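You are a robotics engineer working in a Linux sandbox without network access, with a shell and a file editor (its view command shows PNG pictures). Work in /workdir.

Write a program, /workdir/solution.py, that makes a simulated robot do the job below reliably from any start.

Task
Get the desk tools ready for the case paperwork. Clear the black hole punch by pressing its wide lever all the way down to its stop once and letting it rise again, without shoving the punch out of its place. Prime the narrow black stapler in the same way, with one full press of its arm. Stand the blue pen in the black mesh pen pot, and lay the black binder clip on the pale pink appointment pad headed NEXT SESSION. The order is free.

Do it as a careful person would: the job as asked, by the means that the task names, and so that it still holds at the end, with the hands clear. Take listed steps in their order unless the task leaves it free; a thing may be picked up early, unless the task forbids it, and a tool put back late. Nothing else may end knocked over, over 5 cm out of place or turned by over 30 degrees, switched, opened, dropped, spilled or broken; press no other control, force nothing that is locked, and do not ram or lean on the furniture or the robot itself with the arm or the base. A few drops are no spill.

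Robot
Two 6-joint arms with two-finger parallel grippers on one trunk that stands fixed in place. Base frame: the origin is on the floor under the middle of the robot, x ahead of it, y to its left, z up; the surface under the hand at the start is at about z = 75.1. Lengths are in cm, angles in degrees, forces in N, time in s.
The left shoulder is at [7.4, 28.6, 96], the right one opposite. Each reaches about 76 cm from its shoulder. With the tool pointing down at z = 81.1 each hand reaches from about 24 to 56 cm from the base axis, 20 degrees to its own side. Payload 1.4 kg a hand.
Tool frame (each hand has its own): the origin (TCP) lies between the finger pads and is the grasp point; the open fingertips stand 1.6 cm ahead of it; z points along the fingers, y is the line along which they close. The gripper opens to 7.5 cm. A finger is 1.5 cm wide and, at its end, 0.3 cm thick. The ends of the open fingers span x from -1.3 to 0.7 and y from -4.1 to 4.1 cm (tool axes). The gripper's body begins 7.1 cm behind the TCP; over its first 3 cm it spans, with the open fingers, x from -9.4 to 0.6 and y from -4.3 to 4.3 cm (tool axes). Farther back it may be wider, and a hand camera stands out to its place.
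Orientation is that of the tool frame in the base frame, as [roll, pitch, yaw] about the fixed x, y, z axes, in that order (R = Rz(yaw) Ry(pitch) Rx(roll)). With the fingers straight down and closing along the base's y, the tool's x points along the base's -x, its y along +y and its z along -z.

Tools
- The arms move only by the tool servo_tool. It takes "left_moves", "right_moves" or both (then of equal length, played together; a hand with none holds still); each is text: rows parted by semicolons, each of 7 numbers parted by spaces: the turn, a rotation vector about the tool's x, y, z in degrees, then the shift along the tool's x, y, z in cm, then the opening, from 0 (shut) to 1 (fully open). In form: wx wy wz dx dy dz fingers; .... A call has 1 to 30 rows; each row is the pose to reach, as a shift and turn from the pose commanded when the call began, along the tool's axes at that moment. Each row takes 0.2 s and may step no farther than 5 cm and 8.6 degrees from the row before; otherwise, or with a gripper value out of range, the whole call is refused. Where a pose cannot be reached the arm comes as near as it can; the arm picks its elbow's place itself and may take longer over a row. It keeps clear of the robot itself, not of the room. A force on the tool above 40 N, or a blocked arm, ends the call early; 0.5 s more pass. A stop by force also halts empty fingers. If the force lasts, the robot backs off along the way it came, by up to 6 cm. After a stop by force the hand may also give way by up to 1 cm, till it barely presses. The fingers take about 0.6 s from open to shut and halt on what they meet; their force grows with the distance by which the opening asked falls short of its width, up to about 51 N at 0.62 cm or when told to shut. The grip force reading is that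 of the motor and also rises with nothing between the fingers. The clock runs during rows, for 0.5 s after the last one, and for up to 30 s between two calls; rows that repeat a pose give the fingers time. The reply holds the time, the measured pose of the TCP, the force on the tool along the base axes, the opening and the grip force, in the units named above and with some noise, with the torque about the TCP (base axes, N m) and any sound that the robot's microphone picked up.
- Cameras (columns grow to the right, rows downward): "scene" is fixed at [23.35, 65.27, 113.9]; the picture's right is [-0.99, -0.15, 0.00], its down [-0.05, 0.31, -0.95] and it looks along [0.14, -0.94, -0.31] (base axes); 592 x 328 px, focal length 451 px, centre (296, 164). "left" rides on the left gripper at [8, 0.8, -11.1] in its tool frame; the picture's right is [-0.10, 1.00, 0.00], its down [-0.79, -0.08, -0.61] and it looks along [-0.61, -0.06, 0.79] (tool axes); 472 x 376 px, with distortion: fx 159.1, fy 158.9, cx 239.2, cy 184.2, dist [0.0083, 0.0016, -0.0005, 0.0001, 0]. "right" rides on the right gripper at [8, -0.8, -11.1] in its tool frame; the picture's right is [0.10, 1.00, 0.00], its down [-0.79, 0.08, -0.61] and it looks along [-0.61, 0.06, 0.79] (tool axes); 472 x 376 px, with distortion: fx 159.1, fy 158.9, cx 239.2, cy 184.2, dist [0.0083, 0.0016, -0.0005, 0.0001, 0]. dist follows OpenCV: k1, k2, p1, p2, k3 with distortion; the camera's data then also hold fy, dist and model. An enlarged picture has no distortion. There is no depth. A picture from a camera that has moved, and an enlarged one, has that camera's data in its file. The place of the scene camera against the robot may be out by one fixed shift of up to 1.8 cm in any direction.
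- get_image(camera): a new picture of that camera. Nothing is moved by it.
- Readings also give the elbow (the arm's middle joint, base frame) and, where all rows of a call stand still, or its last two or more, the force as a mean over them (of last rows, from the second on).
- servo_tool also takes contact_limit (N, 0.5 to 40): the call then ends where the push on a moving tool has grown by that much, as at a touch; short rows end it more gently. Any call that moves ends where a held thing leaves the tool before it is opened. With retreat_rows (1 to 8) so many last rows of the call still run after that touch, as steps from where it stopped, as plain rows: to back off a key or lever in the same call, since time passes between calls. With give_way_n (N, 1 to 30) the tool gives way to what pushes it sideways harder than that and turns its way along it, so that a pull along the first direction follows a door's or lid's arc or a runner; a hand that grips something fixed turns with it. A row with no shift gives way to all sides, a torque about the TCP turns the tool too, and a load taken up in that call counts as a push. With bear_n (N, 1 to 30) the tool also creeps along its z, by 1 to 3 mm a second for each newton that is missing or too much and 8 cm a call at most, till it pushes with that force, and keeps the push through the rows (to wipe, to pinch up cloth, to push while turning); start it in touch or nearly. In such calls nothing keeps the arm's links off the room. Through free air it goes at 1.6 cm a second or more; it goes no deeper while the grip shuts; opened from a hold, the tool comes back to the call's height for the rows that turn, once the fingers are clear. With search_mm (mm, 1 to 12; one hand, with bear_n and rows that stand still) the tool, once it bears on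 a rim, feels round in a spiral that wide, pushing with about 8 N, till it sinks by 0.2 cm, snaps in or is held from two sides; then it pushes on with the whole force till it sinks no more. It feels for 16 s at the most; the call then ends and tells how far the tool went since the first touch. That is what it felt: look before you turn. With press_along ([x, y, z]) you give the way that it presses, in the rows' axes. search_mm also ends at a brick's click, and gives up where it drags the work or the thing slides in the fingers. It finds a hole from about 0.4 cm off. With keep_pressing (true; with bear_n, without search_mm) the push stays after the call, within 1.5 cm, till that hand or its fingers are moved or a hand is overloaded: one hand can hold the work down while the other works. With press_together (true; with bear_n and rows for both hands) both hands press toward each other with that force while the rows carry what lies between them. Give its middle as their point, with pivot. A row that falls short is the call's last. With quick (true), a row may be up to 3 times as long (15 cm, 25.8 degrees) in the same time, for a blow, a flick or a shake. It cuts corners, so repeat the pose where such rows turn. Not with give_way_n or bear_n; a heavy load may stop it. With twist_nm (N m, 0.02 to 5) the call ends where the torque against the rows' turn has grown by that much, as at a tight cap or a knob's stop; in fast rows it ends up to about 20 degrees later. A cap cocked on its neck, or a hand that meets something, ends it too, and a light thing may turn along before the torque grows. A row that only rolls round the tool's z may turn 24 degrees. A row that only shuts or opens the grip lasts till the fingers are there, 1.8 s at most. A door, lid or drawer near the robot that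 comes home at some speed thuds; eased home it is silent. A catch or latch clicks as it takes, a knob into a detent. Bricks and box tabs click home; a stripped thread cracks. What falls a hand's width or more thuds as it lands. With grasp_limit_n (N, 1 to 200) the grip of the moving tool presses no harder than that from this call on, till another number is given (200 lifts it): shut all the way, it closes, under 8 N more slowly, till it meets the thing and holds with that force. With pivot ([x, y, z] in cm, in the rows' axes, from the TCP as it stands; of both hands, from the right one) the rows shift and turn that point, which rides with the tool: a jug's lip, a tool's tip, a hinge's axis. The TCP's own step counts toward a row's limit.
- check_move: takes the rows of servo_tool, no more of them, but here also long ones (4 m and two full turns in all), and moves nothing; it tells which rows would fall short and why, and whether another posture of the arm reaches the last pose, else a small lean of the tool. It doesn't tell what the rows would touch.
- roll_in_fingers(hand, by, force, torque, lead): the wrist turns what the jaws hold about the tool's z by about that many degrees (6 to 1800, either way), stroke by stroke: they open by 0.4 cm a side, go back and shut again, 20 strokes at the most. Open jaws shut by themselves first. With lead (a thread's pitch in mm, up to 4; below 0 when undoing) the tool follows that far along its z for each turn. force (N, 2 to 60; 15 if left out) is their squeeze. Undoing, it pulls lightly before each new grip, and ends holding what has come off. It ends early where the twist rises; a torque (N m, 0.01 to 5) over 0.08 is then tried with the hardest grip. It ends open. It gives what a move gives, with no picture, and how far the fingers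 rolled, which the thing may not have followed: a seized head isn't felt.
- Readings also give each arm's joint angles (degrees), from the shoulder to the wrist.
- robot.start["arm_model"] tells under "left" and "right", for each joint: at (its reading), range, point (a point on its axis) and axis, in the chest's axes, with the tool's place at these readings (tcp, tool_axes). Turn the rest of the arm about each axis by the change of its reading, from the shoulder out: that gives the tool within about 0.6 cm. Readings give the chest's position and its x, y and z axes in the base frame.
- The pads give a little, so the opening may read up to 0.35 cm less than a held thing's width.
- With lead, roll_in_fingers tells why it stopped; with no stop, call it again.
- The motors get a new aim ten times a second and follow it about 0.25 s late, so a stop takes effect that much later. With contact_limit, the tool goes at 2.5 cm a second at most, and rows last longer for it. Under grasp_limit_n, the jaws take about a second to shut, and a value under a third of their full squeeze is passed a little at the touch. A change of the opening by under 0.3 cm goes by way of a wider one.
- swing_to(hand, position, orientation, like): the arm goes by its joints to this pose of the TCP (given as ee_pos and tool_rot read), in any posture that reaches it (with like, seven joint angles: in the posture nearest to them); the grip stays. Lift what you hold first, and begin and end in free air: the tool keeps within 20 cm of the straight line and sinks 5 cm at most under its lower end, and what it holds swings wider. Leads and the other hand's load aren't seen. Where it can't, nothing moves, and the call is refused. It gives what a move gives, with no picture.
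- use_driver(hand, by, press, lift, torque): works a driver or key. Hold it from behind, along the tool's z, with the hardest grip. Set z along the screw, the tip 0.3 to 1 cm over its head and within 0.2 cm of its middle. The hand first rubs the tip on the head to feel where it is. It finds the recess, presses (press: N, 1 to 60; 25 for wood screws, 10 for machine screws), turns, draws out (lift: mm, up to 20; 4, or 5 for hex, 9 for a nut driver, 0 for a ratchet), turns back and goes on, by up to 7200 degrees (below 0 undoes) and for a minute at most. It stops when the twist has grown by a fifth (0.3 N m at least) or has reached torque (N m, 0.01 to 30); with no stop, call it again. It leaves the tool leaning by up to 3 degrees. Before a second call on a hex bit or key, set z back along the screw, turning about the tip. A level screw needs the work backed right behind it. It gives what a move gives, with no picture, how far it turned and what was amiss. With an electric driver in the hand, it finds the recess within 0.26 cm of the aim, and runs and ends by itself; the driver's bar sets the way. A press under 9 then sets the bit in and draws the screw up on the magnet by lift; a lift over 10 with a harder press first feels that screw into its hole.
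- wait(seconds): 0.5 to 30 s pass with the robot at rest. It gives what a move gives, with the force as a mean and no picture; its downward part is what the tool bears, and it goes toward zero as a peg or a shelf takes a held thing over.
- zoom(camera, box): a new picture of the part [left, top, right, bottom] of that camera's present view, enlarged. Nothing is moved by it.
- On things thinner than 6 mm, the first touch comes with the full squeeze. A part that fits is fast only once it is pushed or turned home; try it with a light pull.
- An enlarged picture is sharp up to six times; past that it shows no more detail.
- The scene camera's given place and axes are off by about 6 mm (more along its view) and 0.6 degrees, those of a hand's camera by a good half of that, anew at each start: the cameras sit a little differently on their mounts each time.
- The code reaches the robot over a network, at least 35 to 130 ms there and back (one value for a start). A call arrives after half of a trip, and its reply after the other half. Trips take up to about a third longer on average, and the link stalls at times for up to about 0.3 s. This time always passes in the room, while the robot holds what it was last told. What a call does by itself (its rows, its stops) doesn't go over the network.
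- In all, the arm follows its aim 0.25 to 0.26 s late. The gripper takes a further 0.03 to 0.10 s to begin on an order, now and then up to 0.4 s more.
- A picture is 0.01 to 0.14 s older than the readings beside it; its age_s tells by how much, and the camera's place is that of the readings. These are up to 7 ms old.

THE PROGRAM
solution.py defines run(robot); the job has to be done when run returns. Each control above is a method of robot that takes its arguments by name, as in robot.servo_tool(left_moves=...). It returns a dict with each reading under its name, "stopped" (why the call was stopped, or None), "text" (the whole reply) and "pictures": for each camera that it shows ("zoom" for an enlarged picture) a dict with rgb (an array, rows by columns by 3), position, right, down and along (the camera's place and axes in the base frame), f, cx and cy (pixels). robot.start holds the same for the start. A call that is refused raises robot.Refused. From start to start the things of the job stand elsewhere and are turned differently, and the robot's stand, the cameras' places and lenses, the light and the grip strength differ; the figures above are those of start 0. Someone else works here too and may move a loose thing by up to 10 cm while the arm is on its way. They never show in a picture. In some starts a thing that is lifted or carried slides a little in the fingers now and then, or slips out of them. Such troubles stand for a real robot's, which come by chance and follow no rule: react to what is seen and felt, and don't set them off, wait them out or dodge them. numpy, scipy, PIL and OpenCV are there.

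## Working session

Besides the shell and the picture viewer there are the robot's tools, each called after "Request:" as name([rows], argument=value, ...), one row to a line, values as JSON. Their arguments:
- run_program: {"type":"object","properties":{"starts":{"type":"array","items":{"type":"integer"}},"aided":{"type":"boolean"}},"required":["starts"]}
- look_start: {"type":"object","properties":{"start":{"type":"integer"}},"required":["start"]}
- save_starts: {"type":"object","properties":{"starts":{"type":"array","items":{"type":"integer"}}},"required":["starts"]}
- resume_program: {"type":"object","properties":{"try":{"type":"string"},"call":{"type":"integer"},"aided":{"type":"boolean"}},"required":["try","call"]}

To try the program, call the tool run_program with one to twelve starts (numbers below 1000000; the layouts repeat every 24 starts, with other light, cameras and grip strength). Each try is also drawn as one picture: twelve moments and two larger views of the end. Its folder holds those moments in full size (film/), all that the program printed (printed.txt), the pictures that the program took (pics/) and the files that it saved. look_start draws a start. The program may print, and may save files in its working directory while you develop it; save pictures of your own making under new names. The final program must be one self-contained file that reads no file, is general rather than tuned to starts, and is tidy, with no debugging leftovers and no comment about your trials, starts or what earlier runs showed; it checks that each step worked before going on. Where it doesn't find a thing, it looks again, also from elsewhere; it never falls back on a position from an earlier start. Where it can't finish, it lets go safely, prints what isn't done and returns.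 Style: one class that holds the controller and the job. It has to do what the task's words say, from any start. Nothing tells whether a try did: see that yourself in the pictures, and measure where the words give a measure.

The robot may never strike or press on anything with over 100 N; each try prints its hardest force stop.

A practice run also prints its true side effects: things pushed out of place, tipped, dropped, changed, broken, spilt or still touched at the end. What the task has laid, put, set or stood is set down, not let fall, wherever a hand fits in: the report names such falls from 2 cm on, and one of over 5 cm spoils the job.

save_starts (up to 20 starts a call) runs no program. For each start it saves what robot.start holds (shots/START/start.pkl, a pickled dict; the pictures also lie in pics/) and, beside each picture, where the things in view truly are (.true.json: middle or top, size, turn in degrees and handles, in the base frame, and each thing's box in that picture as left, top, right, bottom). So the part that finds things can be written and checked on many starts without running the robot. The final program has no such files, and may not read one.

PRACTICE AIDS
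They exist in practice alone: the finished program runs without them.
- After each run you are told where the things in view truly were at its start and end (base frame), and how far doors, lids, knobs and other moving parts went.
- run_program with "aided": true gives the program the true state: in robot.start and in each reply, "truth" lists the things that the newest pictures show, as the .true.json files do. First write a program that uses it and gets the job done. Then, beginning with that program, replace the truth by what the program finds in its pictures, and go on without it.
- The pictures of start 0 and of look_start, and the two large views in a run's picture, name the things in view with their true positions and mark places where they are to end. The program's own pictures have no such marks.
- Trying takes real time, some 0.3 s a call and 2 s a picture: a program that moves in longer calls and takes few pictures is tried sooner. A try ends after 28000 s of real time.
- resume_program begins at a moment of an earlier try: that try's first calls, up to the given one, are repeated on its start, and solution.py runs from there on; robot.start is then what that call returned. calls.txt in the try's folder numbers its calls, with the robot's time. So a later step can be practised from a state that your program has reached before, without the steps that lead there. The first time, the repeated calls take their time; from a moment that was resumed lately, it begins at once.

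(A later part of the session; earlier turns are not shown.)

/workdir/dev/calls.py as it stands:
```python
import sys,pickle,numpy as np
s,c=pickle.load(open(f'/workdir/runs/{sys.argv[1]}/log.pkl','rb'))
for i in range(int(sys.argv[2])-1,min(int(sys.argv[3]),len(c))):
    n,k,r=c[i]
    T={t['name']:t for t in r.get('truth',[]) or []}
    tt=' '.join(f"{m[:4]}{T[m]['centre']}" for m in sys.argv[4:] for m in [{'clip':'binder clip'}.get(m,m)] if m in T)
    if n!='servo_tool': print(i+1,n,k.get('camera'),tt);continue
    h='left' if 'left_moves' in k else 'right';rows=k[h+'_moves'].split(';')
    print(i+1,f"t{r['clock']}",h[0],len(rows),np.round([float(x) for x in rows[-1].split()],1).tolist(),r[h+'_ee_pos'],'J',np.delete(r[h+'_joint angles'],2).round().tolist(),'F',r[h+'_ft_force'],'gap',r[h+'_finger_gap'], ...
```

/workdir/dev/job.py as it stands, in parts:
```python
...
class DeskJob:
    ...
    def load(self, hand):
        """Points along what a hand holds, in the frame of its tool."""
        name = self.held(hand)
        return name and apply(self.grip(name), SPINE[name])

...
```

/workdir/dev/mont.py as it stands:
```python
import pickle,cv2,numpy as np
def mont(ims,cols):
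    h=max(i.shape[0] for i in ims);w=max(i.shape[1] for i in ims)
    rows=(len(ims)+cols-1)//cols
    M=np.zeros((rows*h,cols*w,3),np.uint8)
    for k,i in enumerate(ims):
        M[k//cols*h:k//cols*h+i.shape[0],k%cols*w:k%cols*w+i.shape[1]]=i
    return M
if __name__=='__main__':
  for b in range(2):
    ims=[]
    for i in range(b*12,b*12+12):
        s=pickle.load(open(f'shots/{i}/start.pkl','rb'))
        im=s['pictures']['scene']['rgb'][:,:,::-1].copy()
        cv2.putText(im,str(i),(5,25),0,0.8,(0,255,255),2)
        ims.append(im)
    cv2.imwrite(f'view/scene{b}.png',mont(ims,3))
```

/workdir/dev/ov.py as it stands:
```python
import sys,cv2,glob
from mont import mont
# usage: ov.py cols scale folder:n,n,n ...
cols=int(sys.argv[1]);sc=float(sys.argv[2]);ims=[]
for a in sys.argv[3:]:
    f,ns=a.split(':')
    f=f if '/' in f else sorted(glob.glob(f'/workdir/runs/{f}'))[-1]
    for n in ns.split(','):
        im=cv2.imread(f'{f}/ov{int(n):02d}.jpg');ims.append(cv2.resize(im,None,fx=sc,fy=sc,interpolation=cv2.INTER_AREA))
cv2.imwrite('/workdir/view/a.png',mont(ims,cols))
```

Request:
run_program(starts=[115,116,117,118,119,100,104,109], aided=true)

```text
start 115: the program ran to its end; ended at 238 s after 135 calls; force stops 0; side effects: none; picture: runs/016_start115/film.png
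truly, at the start (base frame, cm): hole punch lever middle [38.4, -17.4, 80.9], turned to -0.0 degrees (shut 0.0, open 16.0); stapler arm middle [25.5, -26.8, 79.2], turned to -0.0 degrees (shut 0.0, open 9.0); pen middle [39.5, -5.2, 75.6], turned 42.0 degrees; pen pot top [52.9, -5.6, 75.5], turned 111.0 degrees; binder clip middle [29.0, -12.0, 75.9], turned -136.0 degrees; appointment pad middle [57.8, -18.8, 75.5], turned -151.0 degrees; hole punch middle [39.2, -18.1, 77.0], turned -135.0 degrees; stapler middle [25.6, -26.7, 76.7], turned -135.0 degrees; green tapping pad middle [30.4, -44.5, 79.4], slid to -0.0 (shut 0.0, open 0.6); yellow tapping pad middle [25.5, -49.5, 79.4], slid to -0.0 (shut 0.0, open 0.6); pen pot middle [52.9, -5.6, 80.0], turned 111.0 degrees; counter pointer middle [33.5, -50.9, 78.9], turned to 0.0 degrees (shut 0.0, open 243.0); tap counter middle [28.3, -52.3, 76.9], turned -135.0 degrees; red tapping pad middle [20.5, -54.4, 79.4], slid to -0.0 (shut 0.0, open 0.6); ink pad middle [57.0, -41.1, 75.7], turned -135.0 degrees; zero button middle [26.5, -58.0, 79.3], slid to -0.0 (shut 0.0, open 0.6)
truly, at the end (base frame, cm): hole punch lever middle [38.5, -17.4, 80.9], turned to -0.0 degrees (shut 0.0, open 16.0); stapler arm middle [25.5, -26.8, 79.2], turned to -0.0 degrees (shut 0.0, open 9.0); pen middle [54.4, -7.1, 82.1], turned -38.0 degrees; pen pot top [52.9, -5.7, 75.5], turned 111.0 degrees; binder clip middle [58.1, -18.5, 76.8], turned -77.0 degrees; appointment pad middle [57.8, -18.8, 75.5], turned -151.0 degrees; green tapping pad middle [30.4, -44.5, 79.4], slid to -0.0 (shut 0.0, open 0.6); yellow tapping pad middle [25.5, -49.5, 79.4], slid to -0.0 (shut 0.0, open 0.6); counter pointer middle [33.5, -50.9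, 78.9], turned to 0.0 degrees (shut 0.0, open 243.0); red tapping pad middle [20.5, -54.4, 79.4], slid to -0.0 (shut 0.0, open 0.6); tap counter middle [28.3, -52.3, 76.9], turned -135.0 degrees; zero button middle [26.5, -58.0, 79.3], slid to -0.0 (shut 0.0, open 0.6); stapler middle [25.6, -26.7, 76.7], turned -135.0 degrees; metronome weight middle [46.1, -64.5, 89.8], slid to -0.0 (shut -3.0, open 2.8); dial middle [13.8, -62.6, 79.9], turned to 0.0 degrees (shut 0.0, open 355.0); kitchen timer middle [13.8, -62.6, 76.8], turned -135.0 degrees
truly, parts that move: hole punch lever turns from 0 (shut) to 16 (open) degrees: -0 at the start, -0 to 16 on the way, -0 at the end; stapler arm turns from 0 (shut) to 9 (open) degrees: -0 at the start, -0 to 9 on the way, -0 at the end; green tapping pad slides from 0 (shut) to 6 (open) mm: -0 at the start, -0 to -0 on the way, -0 at the end; yellow tapping pad slides from 0 (shut) to 6 (open) mm: -0 at the start, -0 to -0 on the way, -0 at the end; counter pointer turns from 0 (shut) to 243 (open) degrees: 0 at the start, 0 to 0 on the way, 0 at the end; red tapping pad slides from 0 (shut) to 6 (open) mm: -0 at the start, -0 to -0 on the way, -0 at the end; zero button slides from 0 (shut) to 6 (open) mm: -0 at the start, -0 to -0 on the way, -0 at the end; top desk drawer slides from 0 (shut) to 400 (open) mm: 0 at the start, 0 to 0 on the way, 0 at the end

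start 116: the program ran to its end; ended at 276 s after 157 calls; force stops 0; side effects: none; picture: runs/016_start116/film.png
truly, at the start (base frame, cm): hole punch lever middle [39.3, -9.4, 80.9], turned to -0.0 degrees (shut 0.0, open 16.0); stapler arm middle [26.4, -18.9, 79.2], turned to -0.0 degrees (shut 0.0, open 9.0); pen middle [46.0, 13.5, 75.6], turned -152.0 degrees; pen pot top [57.4, 6.9, 75.5], turned 172.0 degrees; binder clip middle [36.4, 4.5, 75.9], turned 126.0 degrees; appointment pad middle [55.7, -17.6, 75.5], turned -28.0 degrees; stapler middle [26.4, -18.8, 76.7], turned -135.0 degrees; hole punch middle [40.0, -10.2, 77.0], turned -135.0 degrees; green tapping pad middle [30.4, -37.5, 79.4], slid to -0.0 (shut 0.0, open 0.6); pen pot middle [57.4, 6.9, 80.0], turned 172.0 degrees; yellow tapping pad middle [25.5, -42.4, 79.4], slid to -0.0 (shut 0.0, open 0.6); counter pointer middle [33.5, -43.9, 78.9], turned to 0.0 degrees (shut 0.0, open 243.0); tap counter middle [28.3, -45.2, 76.9], turned -135.0 degrees; red tapping pad middle [20.5, -47.4, 79.4], slid to -0.0 (shut 0.0, open 0.6); ink pad middle [57.8, -33.2, 75.7], turned -135.0 degrees; zero button middle [26.5, -51.0, 79.3], slid to -0.0 (shut 0.0, open 0.6)
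truly, at the end (base frame, cm): hole punch lever middle [39.3, -9.4, 80.9], turned to -0.0 degrees (shut 0.0, open 16.0); stapler arm middle [26.4, -18.9, 79.2], turned to -0.0 degrees (shut 0.0, open 9.0); pen middle [57.9, 6.8, 81.4], turned 159.0 degrees; pen pot top [57.4, 6.9, 75.5], turned 172.0 degrees; binder clip middle [54.8, -18.2, 76.8], turned 104.0 degrees; appointment pad middle [55.6, -17.6, 75.5], turned -28.0 degrees; yellow tapping pad middle [25.5, -42.4, 79.4], slid to -0.0 (shut 0.0, open 0.6); green tapping pad middle [30.4, -37.5, 79.4], slid to -0.0 (shut 0.0, open 0.6); counter pointer middle [33.5, -43.9, 78.9], turned to 0.0 degrees (shut 0.0, open 243.0); red tapping pad middle [20.5, -47.4, 79.4], slid to -0.0 (shut 0.0, open 0.6); zero button middle [26.5, -51.0, 79.3], slid to -0.0 (shut 0.0, open 0.6); tap counter middle [28.3, -45.2, 76.9], turned -135.0 degrees; metronome weight middle [46.1, -57.4, 89.8], slid to -0.0 (shut -3.0, open 2.8); dial middle [13.8, -55.5, 79.9], turned to 0.0 degrees (shut 0.0, open 355.0); kitchen timer middle [13.8, -55.5, 76.8], turned -135.0 degrees; stapler middle [26.5, -18.8, 76.7], turned -135.0 degrees
truly, parts that move: hole punch lever turns from 0 (shut) to 16 (open) degrees: -0 at the start, -0 to 16 on the way, -0 at the end; stapler arm turns from 0 (shut) to 9 (open) degrees: -0 at the start, -0 to 9 on the way, -0 at the end; green tapping pad slides from 0 (shut) to 6 (open) mm: -0 at the start, -0 to -0 on the way, -0 at the end; yellow tapping pad slides from 0 (shut) to 6 (open) mm: -0 at the start, -0 to -0 on the way, -0 at the end; counter pointer turns from 0 (shut) to 243 (open) degrees: 0 at the start, 0 to 0 on the way, 0 at the end; red tapping pad slides from 0 (shut) to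 6 (open) mm: -0 at the start, -0 to -0 on the way, -0 at the end; zero button slides from 0 (shut) to 6 (open) mm: -0 at the start, -0 to -0 on the way, -0 at the end; metronome weight slides from -30 (shut) to 28 (open) mm: -0 at the start, -0 to -0 on the way, -0 at the end

start 117: the program ran to its end; ended at 268 s after 150 calls; force stops 0; side effects: none; picture: runs/016_start117/film.png
truly, at the start (base frame, cm): hole punch lever middle [53.1, -2.6, 80.9], turned to -0.0 degrees (shut 0.0, open 16.0); stapler arm middle [40.2, -12.1, 79.2], turned to -0.0 degrees (shut 0.0, open 9.0); pen middle [61.3, 22.7, 75.6], turned 84.0 degrees; pen pot top [63.1, 5.2, 75.5], turned -131.0 degrees; binder clip middle [39.4, 1.9, 75.9], turned -33.0 degrees; appointment pad middle [65.1, -14.3, 75.5], turned 32.0 degrees; stapler middle [40.3, -12.0, 76.7], turned -135.0 degrees; green tapping pad middle [37.5, -37.5, 79.4], slid to -0.0 (shut 0.0, open 0.6); hole punch middle [53.9, -3.4, 77.0], turned -135.0 degrees; yellow tapping pad middle [32.5, -42.4, 79.4], slid to -0.0 (shut 0.0, open 0.6); pen pot middle [63.1, 5.2, 80.0], turned -131.0 degrees; counter pointer middle [40.6, -43.9, 78.9], turned to 0.0 degrees (shut 0.0, open 243.0); tap counter middle [35.4, -45.2, 76.9], turned -135.0 degrees; red tapping pad middle [27.6, -47.4, 79.4], slid to -0.0 (shut 0.0, open 0.6); zero button middle [33.6, -51.0, 79.3], slid to -0.0 (shut 0.0, open 0.6)
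truly, at the end (base frame, cm): hole punch lever middle [53.3, -2.6, 80.9], turned to -0.0 degrees (shut 0.0, open 16.0); stapler arm middle [40.2, -12.1, 79.2], turned to -0.0 degrees (shut 0.0, open 9.0); pen middle [63.6, 4.8, 81.3], turned -40.0 degrees; binder clip middle [65.9, -14.7, 76.8], turned -76.0 degrees; appointment pad middle [65.2, -14.3, 75.5], turned 32.0 degrees; yellow tapping pad middle [32.5, -42.4, 79.4], slid to -0.0 (shut 0.0, open 0.6); red tapping pad middle [27.6, -47.4, 79.4], slid to -0.0 (shut 0.0, open 0.6); green tapping pad middle [37.5, -37.5, 79.4], slid to -0.0 (shut 0.0, open 0.6); zero button middle [33.6, -51.0, 79.3], slid to -0.0 (shut 0.0, open 0.6); tap counter middle [35.4, -45.2, 76.9], turned -135.0 degrees; counter pointer middle [40.6, -43.9, 78.9], turned to 0.0 degrees (shut 0.0, open 243.0); dial middle [20.9, -55.5, 79.9], turned to 0.0 degrees (shut 0.0, open 355.0); kitchen timer middle [20.9, -55.5, 76.8], turned -135.0 degrees; tall glass middle [14.9, -62.9, 83.0], turned -135.0 degrees; index card middle [36.1, -61.5, 75.2], turned -133.0 degrees; stapler middle [40.3, -12.0, 76.7], turned -135.0 degrees
truly, parts that move: hole punch lever turns from 0 (shut) to 16 (open) degrees: -0 at the start, -0 to 16 on the way, -0 at the end; stapler arm turns from 0 (shut) to 9 (open) degrees: -0 at the start, -0 to 9 on the way, -0 at the end; green tapping pad slides from 0 (shut) to 6 (open) mm: -0 at the start, -0 to -0 on the way, -0 at the end; yellow tapping pad slides from 0 (shut) to 6 (open) mm: -0 at the start, -0 to -0 on the way, -0 at the end; counter pointer turns from 0 (shut) to 243 (open) degrees: 0 at the start, 0 to 0 on the way, 0 at the end; red tapping pad slides from 0 (shut) to 6 (open)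 mm: -0 at the start, -0 to -0 on the way, -0 at the end; zero button slides from 0 (shut) to 6 (open) mm: -0 at the start, -0 to -0 on the way, -0 at the end; dial turns from 0 (shut) to 355 (open) degrees: 0 at the start, 0 to 0 on the way, 0 at the end

start 118: the program ran to its end; ended at 229 s after 150 calls; force stops 0; side effects: none; picture: runs/016_start118/film.png
truly, at the start (base frame, cm): hole punch lever middle [42.3, -13.5, 80.9], turned to -0.0 degrees (shut 0.0, open 16.0); stapler arm middle [29.4, -22.9, 79.2], turned to -0.0 degrees (shut 0.0, open 9.0); pen middle [46.9, 11.9, 75.6], turned 25.0 degrees; pen pot top [64.3, -1.7, 75.5], turned -67.0 degrees; binder clip middle [36.8, 0.2, 75.9], turned 14.0 degrees; appointment pad middle [53.0, -30.0, 75.5], turned 52.0 degrees; stapler middle [29.5, -22.8, 76.7], turned -135.0 degrees; hole punch middle [43.1, -14.2, 77.0], turned -135.0 degrees; green tapping pad middle [33.9, -41.0, 79.4], slid to -0.0 (shut 0.0, open 0.6); yellow tapping pad middle [29.0, -46.0, 79.4], slid to -0.0 (shut 0.0, open 0.6); counter pointer middle [37.0, -47.4, 78.9], turned to 0.0 degrees (shut 0.0, open 243.0); tap counter middle [31.8, -48.8, 76.9], turned -135.0 degrees; red tapping pad middle [24.0, -50.9, 79.4], slid to -0.0 (shut 0.0, open 0.6); ink pad middle [60.8, -37.2, 75.7], turned -135.0 degrees; zero button middle [30.1, -54.5, 79.3], slid to -0.0 (shut 0.0, open 0.6); pen pot middle [64.3, -1.7, 80.0], turned -67.0 degrees
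truly, at the end (base frame, cm): hole punch lever middle [42.3, -13.5, 80.9], turned to -0.0 degrees (shut 0.0, open 16.0); stapler arm middle [29.4, -22.9, 79.2], turned to -0.0 degrees (shut 0.0, open 9.0); pen middle [66.0, -3.0, 82.1], turned -41.0 degrees; pen pot top [64.4, -1.7, 75.5], turned -67.0 degrees; binder clip middle [53.5, -30.2, 76.8], turned -90.0 degrees; appointment pad middle [53.0, -30.0, 75.5], turned 52.0 degrees; yellow tapping pad middle [29.0, -46.0, 79.4], slid to -0.0 (shut 0.0, open 0.6); green tapping pad middle [33.9, -41.0, 79.4], slid to -0.0 (shut 0.0, open 0.6); red tapping pad middle [24.0, -50.9, 79.4], slid to -0.0 (shut 0.0, open 0.6); counter pointer middle [37.0, -47.4, 78.9], turned to 0.0 degrees (shut 0.0, open 243.0); tap counter middle [31.8, -48.8, 76.9], turned -135.0 degrees; zero button middle [30.1, -54.5, 79.3], slid to -0.0 (shut 0.0, open 0.6); dial middle [17.3, -59.0, 79.9], turned to 0.0 degrees (shut 0.0, open 355.0); stapler middle [29.5, -22.8, 76.7], turned -135.0 degrees; kitchen timer middle [17.3, -59.0, 76.8], turned -135.0 degrees; index card middle [32.5, -65.1, 75.2], turned -133.0 degrees
truly, parts that move: hole punch lever turns from 0 (shut) to 16 (open) degrees: -0 at the start, -0 to 16 on the way, -0 at the end; stapler arm turns from 0 (shut) to 9 (open) degrees: -0 at the start, -0 to 9 on the way, -0 at the end; green tapping pad slides from 0 (shut) to 6 (open) mm: -0 at the start, -0 to -0 on the way, -0 at the end; yellow tapping pad slides from 0 (shut) to 6 (open) mm: -0 at the start, -0 to -0 on the way, -0 at the end; counter pointer turns from 0 (shut) to 243 (open) degrees: 0 at the start, 0 to 0 on the way, 0 at the end; red tapping pad slides from 0 (shut) to 6 (open) mm: -0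 at the start, -0 to -0 on the way, -0 at the end; zero button slides from 0 (shut) to 6 (open) mm: -0 at the start, -0 to -0 on the way, -0 at the end; ink pad lid turns from 0 (shut) to 180 (open) degrees: 180 at the start, 180 to 180 on the way, 180 at the end

start 119: the program ran to its end; ended at 220 s after 141 calls; force stops 0; side effects: none; picture: runs/016_start119/film.png
truly, at the start (base frame, cm): hole punch lever middle [45.8, -10.0, 80.9], turned to -0.0 degrees (shut 0.0, open 16.0); stapler arm middle [32.9, -19.5, 79.2], turned to -0.0 degrees (shut 0.0, open 9.0); pen middle [46.9, 9.3, 75.6], turned -134.0 degrees; pen pot top [57.2, -1.9, 75.5], turned -98.0 degrees; binder clip middle [40.2, 8.0, 75.9], turned -50.0 degrees; appointment pad middle [60.1, -18.8, 75.5], turned -113.0 degrees; stapler middle [33.0, -19.4, 76.7], turned -135.0 degrees; hole punch middle [46.5, -10.7, 77.0], turned -135.0 degrees; pen pot middle [57.2, -1.9, 80.0], turned -98.0 degrees; green tapping pad middle [30.4, -44.5, 79.4], slid to -0.0 (shut 0.0, open 0.6); yellow tapping pad middle [25.5, -49.5, 79.4], slid to -0.0 (shut 0.0, open 0.6); counter pointer middle [33.5, -50.9, 78.9], turned to 0.0 degrees (shut 0.0, open 243.0); tap counter middle [28.3, -52.3, 76.9], turned -135.0 degrees
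truly, at the end (base frame, cm): hole punch lever middle [45.8, -10.0, 80.9], turned to -0.0 degrees (shut 0.0, open 16.0); stapler arm middle [32.9, -19.5, 79.2], turned to -0.0 degrees (shut 0.0, open 9.0); pen middle [57.6, -2.4, 81.4], turned 154.0 degrees; pen pot top [57.2, -1.9, 75.5], turned -98.0 degrees; binder clip middle [59.9, -18.9, 76.8], turned -78.0 degrees; appointment pad middle [60.1, -18.8, 75.5], turned -113.0 degrees; green tapping pad middle [30.4, -44.5, 79.4], slid to -0.0 (shut 0.0, open 0.6); yellow tapping pad middle [25.5, -49.5, 79.4], slid to -0.0 (shut 0.0, open 0.6); counter pointer middle [33.5, -50.9, 78.9], turned to 0.0 degrees (shut 0.0, open 243.0); tap counter middle [28.3, -52.3, 76.9], turned -135.0 degrees; red tapping pad middle [20.5, -54.4, 79.4], slid to -0.0 (shut 0.0, open 0.6); zero button middle [26.5, -58.0, 79.3], slid to -0.0 (shut 0.0, open 0.6); stapler middle [33.0, -19.4, 76.7], turned -135.0 degrees; metronome weight middle [46.1, -64.5, 89.8], slid to -0.0 (shut -3.0, open 2.8); dial middle [13.8, -62.6, 79.9], turned to 0.0 degrees (shut 0.0, open 355.0); kitchen timer middle [13.8, -62.6, 76.8], turned -135.0 degrees
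truly, parts that move: hole punch lever turns from 0 (shut) to 16 (open) degrees: -0 at the start, -0 to 16 on the way, -0 at the end; stapler arm turns from 0 (shut) to 9 (open) degrees: -0 at the start, -0 to 9 on the way, -0 at the end; green tapping pad slides from 0 (shut) to 6 (open) mm: -0 at the start, -0 to -0 on the way, -0 at the end; yellow tapping pad slides from 0 (shut) to 6 (open) mm: -0 at the start, -0 to -0 on the way, -0 at the end; counter pointer turns from 0 (shut) to 243 (open) degrees: 0 at the start, 0 to 0 on the way, 0 at the end; top desk drawer slides from 0 (shut) to 400 (open) mm: 0 at the start, 0 to 0 on the way, 0 at the end; ink pad lid turns from 0 (shut) to 180 (open) degrees: 180 at the start, 180 to 180 on the way, 180 at the end; middle desk drawer slides from 0 (shut) to 400 (open) mm: 0 at the start, 0 to 0 on the way, 0 at the end

start 100: the program ran to its end; ended at 241 s after 151 calls; force stops 0; side effects: none; picture: runs/016_start100/film.png
truly, at the start (base frame, cm): hole punch lever middle [42.3, -5.9, 80.9], turned to -0.0 degrees (shut 0.0, open 16.0); stapler arm middle [29.3, -15.4, 79.2], turned to -0.0 degrees (shut 0.0, open 9.0); pen middle [53.8, 4.9, 75.6], turned 129.0 degrees; pen pot top [61.9, 9.9, 75.5], turned 131.0 degrees; binder clip middle [39.9, 8.3, 75.9], turned 132.0 degrees; appointment pad middle [62.4, -9.3, 75.5], turned -68.0 degrees; yellow tapping pad middle [29.0, -46.0, 79.4], slid to -0.0 (shut 0.0, open 0.6); red tapping pad middle [24.0, -50.9, 79.4], slid to -0.0 (shut 0.0, open 0.6); green tapping pad middle [33.9, -41.0, 79.4], slid to -0.0 (shut 0.0, open 0.6); zero button middle [30.1, -54.5, 79.3], slid to -0.0 (shut 0.0, open 0.6); counter pointer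 middle [37.0, -47.4, 78.9], turned to 0.0 degrees (shut 0.0, open 243.0); tap counter middle [31.8, -48.8, 76.9], turned -135.0 degrees; dial middle [17.3, -59.0, 79.9], turned to 0.0 degrees (shut 0.0, open 355.0); kitchen timer middle [17.3, -59.0, 76.8], turned -135.0 degrees; metronome weight middle [49.6, -61.0, 89.8], slid to -0.0 (shut -3.0, open 2.8); tall glass middle [11.3, -66.5, 83.0], turned -135.0 degrees
truly, at the end (base frame, cm): hole punch lever middle [42.3, -5.9, 80.9], turned to -0.0 degrees (shut 0.0, open 16.0); stapler arm middle [29.3, -15.4, 79.2], turned to -0.0 degrees (shut 0.0, open 9.0); pen middle [63.4, 11.4, 82.2], turned -136.0 degrees; pen pot top [61.9, 9.9, 75.5], turned 131.0 degrees; binder clip middle [61.3, -9.8, 76.8], turned 113.0 degrees; appointment pad middle [62.4, -9.3, 75.5], turned -68.0 degrees; yellow tapping pad middle [29.0, -46.0, 79.4], slid to -0.0 (shut 0.0, open 0.6); green tapping pad middle [33.9, -41.0, 79.4], slid to -0.0 (shut 0.0, open 0.6); red tapping pad middle [24.0, -50.9, 79.4], slid to -0.0 (shut 0.0, open 0.6); counter pointer middle [37.0, -47.4, 78.9], turned to 0.0 degrees (shut 0.0, open 243.0); tap counter middle [31.8, -48.8, 76.9], turned -135.0 degrees; zero button middle [30.1, -54.5, 79.3], slid to -0.0 (shut 0.0, open 0.6); dial middle [17.3, -59.0, 79.9], turned to 0.0 degrees (shut 0.0, open 355.0); kitchen timer middle [17.3, -59.0, 76.8], turned -135.0 degrees; metronome weight middle [49.6, -61.0, 89.8], slid to -0.0 (shut -3.0, open 2.8); stapler middle [29.4, -15.3, 76.7], turned -135.0 degrees
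truly, parts that move: hole punch lever turns from 0 (shut) to 16 (open) degrees: -0 at the start, -0 to 16 on the way, -0 at the end; stapler arm turns from 0 (shut) to 9 (open) degrees: -0 at the start, -0 to 9 on the way, -0 at the end; yellow tapping pad slides from 0 (shut) to 6 (open) mm: -0 at the start, -0 to -0 on the way, -0 at the end; red tapping pad slides from 0 (shut) to 6 (open) mm: -0 at the start, -0 to -0 on the way, -0 at the end; green tapping pad slides from 0 (shut) to 6 (open) mm: -0 at the start, -0 to -0 on the way, -0 at the end; zero button slides from 0 (shut) to 6 (open) mm: -0 at the start, -0 to -0 on the way, -0 at the end; counter pointer turns from 0 (shut) to 243 (open) degrees: 0 at the start, 0 to 0 on the way, 0 at the end; dial turns from 0 (shut) to 355 (open) degrees: 0 at the start, 0 to 0 on the way, 0 at the end

start 104: the program ran to its end; ended at 253 s after 155 calls; force stops 0; side effects: none; picture: runs/016_start104/film.png
truly, at the start (base frame, cm): hole punch lever middle [39.6, -2.1, 80.9], turned to -0.0 degrees (shut 0.0, open 16.0); stapler arm middle [26.6, -11.6, 79.2], turned to -0.0 degrees (shut 0.0, open 9.0); pen middle [33.9, 14.4, 75.6], turned 86.0 degrees; pen pot top [51.7, 7.8, 75.5], turned -132.0 degrees; binder clip middle [27.2, 0.1, 75.9], turned -73.0 degrees; appointment pad middle [50.1, -14.4, 75.5], turned -147.0 degrees; stapler middle [26.7, -11.5, 76.7], turned -135.0 degrees; hole punch middle [40.3, -2.8, 77.0], turned -135.0 degrees; green tapping pad middle [30.4, -30.4, 79.4], slid to -0.0 (shut 0.0, open 0.6); pen pot middle [51.7, 7.8, 80.0], turned -132.0 degrees; yellow tapping pad middle [25.5, -35.4, 79.4], slid to -0.0 (shut 0.0, open 0.6); counter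 pointer middle [33.5, -36.8, 78.9], turned to 0.0 degrees (shut 0.0, open 243.0); tap counter middle [28.3, -38.2, 76.9], turned -135.0 degrees; red tapping pad middle [20.5, -40.3, 79.4], slid to -0.0 (shut 0.0, open 0.6); zero button middle [26.5, -43.9, 79.3], slid to -0.0 (shut 0.0, open 0.6); ink pad middle [58.1, -25.8, 75.7], turned -135.0 degrees
truly, at the end (base frame, cm): hole punch lever middle [39.6, -2.1, 80.9], turned to -0.0 degrees (shut 0.0, open 16.0); stapler arm middle [26.7, -11.5, 79.2], turned to -0.0 degrees (shut 0.0, open 9.0); pen middle [54.4, 5.6, 82.3], turned -14.0 degrees; pen pot top [52.6, 7.3, 75.5], turned -132.0 degrees; binder clip middle [50.0, -14.1, 76.8], turned -73.0 degrees; appointment pad middle [50.1, -14.4, 75.5], turned -147.0 degrees; zero button middle [26.5, -43.9, 79.3], slid to -0.0 (shut 0.0, open 0.6); yellow tapping pad middle [25.5, -35.4, 79.4], slid to -0.0 (shut 0.0, open 0.6); red tapping pad middle [20.5, -40.3, 79.4], slid to -0.0 (shut 0.0, open 0.6); counter pointer middle [33.5, -36.8, 78.9], turned to 0.0 degrees (shut 0.0, open 243.0); tap counter middle [28.3, -38.2, 76.9], turned -135.0 degrees; green tapping pad middle [30.4, -30.4, 79.4], slid to -0.0 (shut 0.0, open 0.6); dial middle [13.8, -48.4, 79.9], turned to 0.0 degrees (shut 0.0, open 355.0); metronome weight middle [46.1, -50.3, 89.8], slid to -0.0 (shut -3.0, open 2.8); kitchen timer middle [13.8, -48.4, 76.8], turned -135.0 degrees; index card middle [29.0, -54.4, 75.2], turned -133.0 degrees
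truly, parts that move: hole punch lever turns from 0 (shut) to 16 (open) degrees: -0 at the start, -0 to 16 on the way, -0 at the end; stapler arm turns from 0 (shut) to 9 (open) degrees: -0 at the start, -0 to 9 on the way, -0 at the end; green tapping pad slides from 0 (shut) to 6 (open) mm: -0 at the start, -0 to -0 on the way, -0 at the end; yellow tapping pad slides from 0 (shut) to 6 (open) mm: -0 at the start, -0 to -0 on the way, -0 at the end; counter pointer turns from 0 (shut) to 243 (open) degrees: 0 at the start, 0 to 0 on the way, 0 at the end; red tapping pad slides from 0 (shut) to 6 (open) mm: -0 at the start, -0 to -0 on the way, -0 at the end; zero button slides from 0 (shut) to 6 (open) mm: -0 at the start, -0 to -0 on the way, -0 at the end; metronome weight slides from -30 (shut) to 28 (open) mm: -0 at the start, -0 to -0 on the way, -0 at the end

start 109: the program ran to its end; ended at 335 s after 176 calls; force stops 0; side effects: none; picture: runs/016_start109/film.png
truly, at the start (base frame, cm): hole punch lever middle [47.5, -8.3, 80.9], turned to -0.0 degrees (shut 0.0, open 16.0); stapler arm middle [34.6, -17.8, 79.2], turned to -0.0 degrees (shut 0.0, open 9.0); pen middle [60.0, 19.2, 75.6], turned 64.0 degrees; pen pot top [66.4, 10.3, 75.5], turned 59.0 degrees; binder clip middle [44.3, 10.3, 75.9], turned -122.0 degrees; appointment pad middle [71.5, -15.0, 75.5], turned 84.0 degrees; stapler middle [34.7, -17.7, 76.7], turned -135.0 degrees; hole punch middle [48.2, -9.0, 77.0], turned -135.0 degrees; green tapping pad middle [37.5, -37.5, 79.4], slid to -0.0 (shut 0.0, open 0.6); yellow tapping pad middle [32.5, -42.4, 79.4], slid to -0.0 (shut 0.0, open 0.6); counter pointer middle [40.6, -43.9, 78.9], turned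 to 0.0 degrees (shut 0.0, open 243.0); tap counter middle [35.4, -45.2, 76.9], turned -135.0 degrees; red tapping pad middle [27.6, -47.4, 79.4], slid to -0.0 (shut 0.0, open 0.6); pen pot middle [66.4, 10.3, 80.0], turned 59.0 degrees; zero button middle [33.6, -51.0, 79.3], slid to -0.0 (shut 0.0, open 0.6)
truly, at the end (base frame, cm): hole punch lever middle [47.5, -8.3, 80.9], turned to -0.0 degrees (shut 0.0, open 16.0); stapler arm middle [34.6, -17.8, 79.2], turned to -0.0 degrees (shut 0.0, open 9.0); pen middle [67.0, 10.5, 81.4], turned 166.0 degrees; pen pot top [66.4, 10.3, 75.5], turned 59.0 degrees; binder clip middle [70.8, -14.9, 76.8], turned -69.0 degrees; appointment pad middle [71.4, -15.1, 75.5], turned 84.0 degrees; yellow tapping pad middle [32.5, -42.4, 79.4], slid to -0.0 (shut 0.0, open 0.6); red tapping pad middle [27.6, -47.4, 79.4], slid to -0.0 (shut 0.0, open 0.6); green tapping pad middle [37.5, -37.5, 79.4], slid to -0.0 (shut 0.0, open 0.6); zero button middle [33.6, -51.0, 79.3], slid to -0.0 (shut 0.0, open 0.6); tap counter middle [35.4, -45.2, 76.9], turned -135.0 degrees; counter pointer middle [40.6, -43.9, 78.9], turned to 0.0 degrees (shut 0.0, open 243.0); dial middle [20.9, -55.5, 79.9], turned to 0.0 degrees (shut 0.0, open 355.0); kitchen timer middle [20.9, -55.5, 76.8], turned -135.0 degrees; tall glass middle [14.9, -62.9, 83.0], turned -135.0 degrees; stapler middle [34.7, -17.7, 76.7], turned -135.0 degrees
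truly, parts that move: hole punch lever turns from 0 (shut) to 16 (open) degrees: -0 at the start, -0 to 16 on the way, -0 at the end; stapler arm turns from 0 (shut) to 9 (open) degrees: -0 at the start, -0 to 9 on the way, -0 at the end; green tapping pad slides from 0 (shut) to 6 (open) mm: -0 at the start, -0 to -0 on the way, -0 at the end; yellow tapping pad slides from 0 (shut) to 6 (open) mm: -0 at the start, -0 to -0 on the way, -0 at the end; counter pointer turns from 0 (shut) to 243 (open) degrees: 0 at the start, 0 to 0 on the way, 0 at the end; red tapping pad slides from 0 (shut) to 6 (open) mm: -0 at the start, -0 to -0 on the way, -0 at the end; zero button slides from 0 (shut) to 6 (open) mm: -0 at the start, -0 to -0 on the way, -0 at the end; metronome weight slides from -30 (shut) to 28 (open) mm: -0 at the start, -0 to -0 on the way, -0 at the end
```

```bash
cd /workdir/dev && python3 summ.py 016 600; echo; awk '/> stand_pen/{f=1} f' ../runs/016_start104/log.txt | cut -c1-200 | head -40
```

```text
100(L4): sta:r p10 [8 81.29/18] pun:r p10 [13 81.98/21] cli:r p25 (0.15/4N) cli>:r p35 (0.1/3N) pen:r p10 l18 (0.88/1N) pen>:r p75 pen>:r p87 (0.06/2N) cpu13
104(L8): ??pic2 punch 0.83 [3.1 -3.5 2] ??pic3 stapler 0.79 [3.4 -2.9 1] ??pic5 clip 0.96 [3.2 -2.3 1] ??pic7 stapler 0.97 [3.4 -2.3 1] ??pic7 clip 1.00 [3.1 -1.7 2] ??pic8 punch 0.57 [3.9 -2.7 1] ??pic9 pot 0.57 [3.2 -1.6 0] sta:r p10 [12 81.33/34] pun:r p10 [12 82.34/19] cli:r p-0 l-6 (0.69/2N) cli>:r p5 (0.22/3N) pen:l p-10 (0.73/9N) pen>:l p65 (1.47/-2N) cpu12
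109(L13): sta:r p10 [8 81.15/14] pun:r p10 [12 82.10/15] cli:l p-0 (-0.02/1N) SET_ASIDE left@83 (0.06/1N) cli:r p35 (-0.08/2N) cli>:r p45 (-0.05/1N) pen:l p-20 l9 FIND pen@127 pen:l p-5 (0.75/2N) pen>:l p63 pen>:l p67 (-0.06/3N) cpu29
115(L19): sta:r p10 [8 81.04/23] pun:r p10 [11 82.04/23] cli:r p15 (-0.04/1N) cli>:r p20 (0.07/3N) pen:l p-19 l18 FIND pen@90 pen:l p-19 l-18 (0.89/2N) pen>:l p60 pen>:l p59 (0.04/2N) cpu13
116(L20): sta:r p10 [8 81.28/20] pun:r p10 [12 82.03/20] cli:r p15 FIND clip@76 cli:r p25 (-0.03/2N) cli>:r p25 (-0.26/0N) pen:l p-5 l-9 (0.75/2N) pen>:l p63 pen>:l p67 (-0.02/2N) cpu17
117(L21): sta:r p10 [9 81.16/12] pun:r p25 [14 81.98/20] cli:r p30 FIND clip@71 cli:r p24 l-12 (0.33/3N) cli>:r p35 (0.61/4N) pen:l p-0 l-18 (0.86/3N) pen>:l p75 pen>:l p74 (0.18/1N) cpu15
118(L22): sta:r p10 [8 81.06/19] pun:r p10 [11 82.04/19] cli:r p5 FIND clip@77 cli:r p5 (-0.07/1N) cli>:r p5 (-0.22/3N) pen:l p-5 l-9 (0.58/4N) pen>:l p71 pen>:l p73 (-0.03/2N) cpu17
119(L23): sta:r p10 [8 81.04/15] pun:r p10 [12 82.01/19] cli:r p15 (0.01/2N) cli>:r p20 (-0.12/1N) pen:l p-15 l-9 (0.77/3N) pen>:l p60 pen>:l p64 (-0.22/2N) cpu12

> stand_pen c122
  release_pose pen left [54.36  6.47 87.46] heading -26 pitch 65 lean 0 [ 26.  30. 116. -31.  90.  -0.] 0.0s True
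  pic31 c127 right f637: pot 0.83 [1.6 -1.1 0]
> look_at_held_pen left right scene c127
  votes left 6.2 n845
  votes right 1.0 n845
  votes scene 2.0 n845
  pic32 c130 left f159: pen 0.99
  pic33 c130 right f429: pot 0.94 [1.6 -1.1 0]
  pic34 c130 scene f901: pen 0.65
  gap 0.82 grip [4.36 0.01 2.51] angle -10 est [54.41  6.48 95.42] true [53.8, 5.8, 93.7] 75
  release_pose pen left [54.05  6.29 87.44] heading -26 pitch 65 lean 0 [ 26.  30. 117. -32.  90.   0.] 0.0s True
  pic35 c133 right f159: punch 0.98 [1.7 -1.0 -1] | pot 0.97 [1.5 -1.3 0] | pad 1.00 [1.3 -1.1 -0] | clip 0.96 [1.5 -1.3 -1]
88.91/-2   lower c136 off [ 0.59 -0.34  1.47] F [0.1, 0.5, -1.9]
> pen_is_home c138
  pic36 c141 left f428: pad 0.65 [1.4 -1.0 -1]
  pic37 c143 left f526: 
  pic38 c145 left f425: pot 0.58 [1.2 -0.3 0]
  votes left 4.1 n1200
  pic40 c150 right f495: pot 0.78 [1.5 -0.9 0]
  votes right 4.3 n1200
> clip_is_home c151
  pic42 c153 right f456: pad 0.98 [1.3 -1.0 -0] | clip 0.96 [1.5 -1.2 -0]
  pic43 c154 right f637: pad 0.98 [1.3 -1.0 -0] | clip 1.00 [1.5 -1.2 0]
left arm [ 0.52  0.05 -0.76 -0.34  2.71 -0.71  0.02  0.38 -0.21] mount [ 0.06 -0.25 -0.1  -0.14 -0.17 -0.07]
right arm [-0.57  1.08 -0.59 -2.24 -1.1  -2.94  0.39 -1.    0.89] mount [ 0.03  0.01  0.4   0.08 -0.2  -0.26]
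cpu 12.828437042 calls 155
```

```bash
cd /workdir/dev && head -42 ../runs/016_start104/log.txt | cut -c1-200; python3 calls.py 016_start104 119 139 pen "pen pot" | cut -c1-230
```

```text
> survey left c0
  pic0 c1 left f530: left(x) 0.34
  pic1 c2 left f159: 
  pic2 c3 left f554: punch 0.83 [3.1 -3.5 2]
  pic3 c4 left f423: stapler 0.79 [3.4 -2.9 1]
  pic4 c7 left f637: pen 0.89 [2.9 -2.2 3]
  pic5 c8 left f641: clip 0.96 [3.2 -2.3 1]
  pic6 c10 left f526: left 0.95
  pic7 c11 left f159: punch(x) 0.47 [4.2 -2.9 1] | stapler 0.97 [3.4 -2.3 1] | pen 0.82 [2.7 -1.4 3] | clip 1.00 [3.1 -1.7 2]
  pic8 c17 left f159: punch 0.57 [3.9 -2.7 1] | stapler 0.76 [2.9 -2.0 0] | pen 0.84 [2.5 -1.2 2] | clip 1.00 [2.7 -1.4 1]
  pic9 c18 left f618: pot 0.57 [3.2 -1.6 0]
> survey right c20
  pic10 c21 right f508: right(x) 0.13
  pic11 c22 right f159: punch 0.56 [2.4 -2.9 0] | stapler 0.70 [1.4 -2.0 -1] | pen 0.90 [1.7 -1.4 1] | clip 0.81 [1.5 -1.4 -1]
  pic12 c23 right f637: pad 0.81 [1.2 -2.4 -1]
  pic13 c25 right f512: right 0.99
  pic14 c26 right f159: punch(x) 0.38 [2.0 -1.7 0] | stapler 0.87 [1.0 -0.9 -1] | pot 0.88 [1.9 -0.9 0] | pad 1.00 [1.3 -1.1 -1] | pen 0.85 [1.4 -0.2 0] | clip 1.00 [1.2 -0.3 -1]
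  pic15 c28 right f159: punch(x) 0.35 [2.0 -1.6 0] | stapler 0.89 [1.0 -0.8 -1] | pad 1.00 [1.2 -0.9 -1] | pen 0.92 [1.3 -0.1 0] | clip 0.97 [1.1 -0.2 -0]
  pic16 c30 right f159: punch(x) 0.36 [2.1 -1.5 1] | pot 1.00 [1.6 -0.6 0] | pad 1.00 [1.4 -0.7 0] | pen 0.88 [1.2 -0.2 1] | clip 1.00 [1.2 -0.4 0]
> press stapler c30
  plan_press stapler right [30.6  -9.66 82.48] heading 40 pitch 10 lean 0 [ 40.  20. 117.  33.  90.  -0.] 0.0s False
  pic17 c35 right f359: stapler 0.96 [1.2 -0.9 -0] | clip 0.97 [1.2 -0.3 -0]
  pic18 c38 right f240: stapler 0.97 [1.2 -0.8 -0] | pad 1.00 [1.4 -0.7 -0] | clip 0.98 [1.2 -0.3 -0]
83.18/3 82.70/4 82.29/5 81.84/6 81.76/11 81.74/14 81.71/19 81.69/22 81.66/27 81.36/30 81.33/34 83.61/-3
  pic19 c54 right f364: stapler 0.99 [1.4 -0.6 -0] | clip 0.98 [1.2 -0.4 -0]
> press punch c54
  plan_press punch right [39.6  -2.15 83.83] heading 40 pitch 10 lean 0 [40. 42. 79. 49. 90.  0.] 0.0s False
  pic20 c57 right f383: punch 0.87 [1.8 -1.1 -1] | pad 1.00 [1.3 -1.0 -0]
  pic21 c60 right f277: punch 0.88 [1.7 -1.0 -0] | pad 1.00 [1.3 -1.0 -0]
84.48/3 84.32/5 84.11/5 83.92/7 83.57/9 83.26/9 82.98/11 82.70/12 82.44/14 82.38/16 82.34/19 84.96/-1
  pic22 c79 right f378: punch 0.88 [1.7 -1.0 -1] | pad 1.00 [1.3 -1.0 -0]
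> clip_is_home c79
> pick clip c79
  plan_pick clip right [26.81 -0.81 76.88] heading 17 pitch -0 lean -6 [53. 43. 95. 45. 95. 36.] 0.5s True
  pic23 c82 right f637: clip 0.90 [1.3 -0.8 0]
  pic24 c84 right f555: clip 0.93 [1.5 -0.8 -0]
77.47/2   lower c91 off [0.13 0.25 0.69] F [-0.8, 0.4, 2.1]
  gap 3.2 grip [-0.12  0.    1.91] angle -0 est [28.21 -1.11 83.27] true [26.7, -0.3, 82.7] 2
> lay_clip c93
  release_pose clip right [ 50.03 -15.77  77.99] heading 18 pitch 5 lean 0 [18. 58. 63. 54. 90.  0.] 0.0s True
  pic25 c98 right f379: pad 0.98 [1.2 -1.0 -0]
78.21/3   lower c103 off [0.09 0.07 0.22] F [3.7, 0.7, 3.0]
119 t175.3 l 3 [0.0, 0.0, 0.0, 0.2, 0.0, -0.7, 0.4] [34.26, 18.82, 77.23] J [6.0, 27.0, 128.0, 26.0, 76.0, 93.0] F [-1.5, 3.2, 9.4] gap 2.73  pen[33.9, 14.4, 75.6] pen [51.7, 7.8, 80.0] []
120 t177.4 l 3 [0.0, 0.0, 0.0, 0.0, 0.0, 0.0, 0.0] [34.95, 18.85, 77.17] J [6.0, 27.0, 128.0, 24.0, 76.0, 93.0] F [-1.7, 1.2, 7.7] gap 0.82  pen[34.8, 14.2, 75.6] pen [51.7, 7.8, 80.0] []
121 t180.2 l 11 [0.0, 0.0, 0.1, 1.9, -0.0, -7.7, 0.0] [34.07, 18.92, 83.48] J [6.0, 17.0, 124.0, 42.0, 77.0, 94.0] F [2.1, -0.7, -2.7] gap 0.82  pen[33.8, 14.4, 81.6] pen [51.7, 7.8, 80.0] []
122 get_image left pen[33.8, 14.4, 81.6] pen [51.7, 7.8, 80.0]
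123 t187.2 l 30 [54.9, -47.9, 108.1, 15.8, -19.3, -14.7, 0.0] [53.72, 5.99, 100.76] J [26.0, 16.0, 100.0, 0.0, 88.0, 1.0] F [-4.0, 2.1, 0.0] gap 0.82  pen[53.6, 6.1, 95.0] pen [51.7, 7.8, 80.0] []
124 t188.3 l 2 [0.0, 0.0, 0.0, 0.7, 0.0, 0.3, 0.0] [54.01, 5.77, 100.58] J [26.0, 17.0, 101.0, -2.0, 88.0, 1.0] F [0.2, 0.5, 2.0] gap 0.82  pen[54.0, 5.9, 94.8] pen [51.7, 7.8, 80.0] []
125 t190.0 l 5 [0.3, 0.9, -0.1, 1.2, -0.1, 0.4, 0.0] [53.87, 5.68, 99.46] J [26.0, 18.0, 102.0, -3.0, 88.0, 1.0] F [-0.6, 0.1, 1.2] gap 0.82  pen[53.8, 5.8, 93.7] pen [51.7, 7.8, 80.0] []
126 t195.1 r 22 [-19.7, -35.0, -45.0, 1.0, 32.2, -5.1, 1.0] [31.28, -7.51, 103.73] J [43.0, -12.0, 109.0, 42.0, 93.0, 6.0] F [1.9, 1.3, 2.3] gap 7.49  pen[53.8, 5.8, 93.7] pen [51.7, 7.8, 80.0] []
127 zoom right pen[53.8, 5.8, 93.7] pen [51.7, 7.8, 80.0]
128 get_image left pen[53.8, 5.8, 93.7] pen [51.7, 7.8, 80.0]
129 zoom right pen[53.8, 5.8, 93.7] pen [51.7, 7.8, 80.0]
130 zoom scene pen[53.8, 5.8, 93.7] pen [51.7, 7.8, 80.0]
131 t197.7 l 5 [0.6, -0.6, -0.1, 1.5, -0.2, 0.4, 0.0] [53.45, 5.67, 97.78] J [26.0, 18.0, 106.0, -7.0, 88.0, 1.0] F [0.4, 0.0, 2.6] gap 0.82  pen[53.4, 5.9, 92.0] pen [51.7, 7.8, 80.0] []
132 t200.9 l 13 [0.2, -0.4, -0.3, 8.3, 0.2, 4.0, 0.0] [53.29, 5.5, 88.6] J [26.0, 28.0, 116.0, -27.0, 87.0, 1.0] F [0.7, 0.6, 3.2] gap 0.82  pen[53.3, 5.7, 82.8] pen [51.8, 7.8, 80.0] []
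133 get_image right pen[53.3, 5.7, 82.8] pen [51.8, 7.8, 80.0]
134 t203.2 l 7 [-0.3, -0.0, -0.2, 1.8, 0.2, 0.8, 0.0] [53.85, 5.31, 88.05] J [26.0, 30.0, 117.0, -33.0, 87.0, 1.0] F [-1.2, 0.4, 3.9] gap 0.82  pen[54.1, 5.3, 82.4] pen [52.7, 7.2, 80.0] []
135 t205.3 l 7 [-0.2, 2.8, -0.2, 0.9, 0.0, -0.3, 0.0] [53.83, 5.32, 88.03] J [26.0, 30.0, 117.0, -33.0, 88.0, 2.0] F [-0.5, 0.4, 2.0] gap 0.82  pen[54.1, 5.3, 82.4] pen [52.7, 7.2, 80.0] []
136 t206.5 l 3 [0.0, 0.0, 0.0, -0.6, -0.0, -0.3, 0.0] [53.81, 5.32, 88.09] J [26.0, 30.0, 117.0, -32.0, 88.0, 2.0] F [0.1, 0.5, -1.9] gap 0.82  pen[54.0, 5.3, 82.4] pen [52.6, 7.3, 80.0] []
137 t208.0 l 3 [0.0, 0.0, 0.0, 0.0, 0.0, 0.0, 0.4] [52.97, 5.7, 86.87] J [26.0, 30.0, 117.0, -29.0, 88.0, 2.0] F [0.2, -0.9, -0.2] gap 2.81  pen[54.4, 5.6, 82.3] pen [52.6, 7.3, 80.0] []
138 t210.6 l 10 [0.0, -0.1, 0.1, -2.6, -0.4, -6.2, 0.4] [49.03, 7.66, 91.23] J [26.0, 16.0, 124.0, -21.0, 87.0, 2.0] F [4.1, -1.8, -1.1] gap 2.81  pen[54.4, 5.6, 82.3] pen [52.6, 7.3, 80.0] []
139 t215.9 r 23 [19.5, 34.9, 45.1, 20.7, -22.4, -11.8, 1.0] [25.36, -39.17, 98.59] J [-24.0, -6.0, 109.0, 74.0, 89.0, -11.0] F [-1.8, 1.3, -1.1] gap 7.49  pen[54.4, 5.6, 82.3] pen [52.6, 7.3, 80.0] []
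```

```bash
cd /workdir/dev && python3 ov.py 4 0.47 '../runs/016_start104:2,7,14,16,32,33,34,35'; python3 - <<'EOF'
import pickle,glob,numpy as np
for f in sorted(glob.glob('/workdir/runs/01[1-9]_start*/log.pkl')):
    s,c=pickle.load(open(f,'rb'));T={};prev=None;o=[];pot0=None
    for n,k,r in c:
        for t in r.get('truth',[]) or []: T[t['name']]=t
        if 'pen pot' in T and pot0 is None: pot0=np.array(T['pen pot']['centre'])
        if n=='servo_tool' and 'pen' in T:
            h='left' if 'left_moves' in k else 'right'
            if prev and prev[0]==h and prev[1]<1.3 and r[h+'_finger_gap']>2 and T['pen']['centre'][2]>79: o.append(f"{prev[2]}>{T['pen']['centre'][2]}/{np.linalg.norm((np.array(T['pen pot']['centre'])-pot0)[:2]):.1f}")
            prev=h,r[h+'_finger_gap'],T['pen']['centre'][2]
    if o: print(f.split('/')[3][9:],*o,end=' | ')
EOF
```

```text
1 82.5>82.1/0.0 | 48 82.6>81.3/0.1 | 50 82.4>82.1/0.1 | Traceback (most recent call last):
  File "<stdin>", line 6, in <module>
KeyError: 'centre'
```

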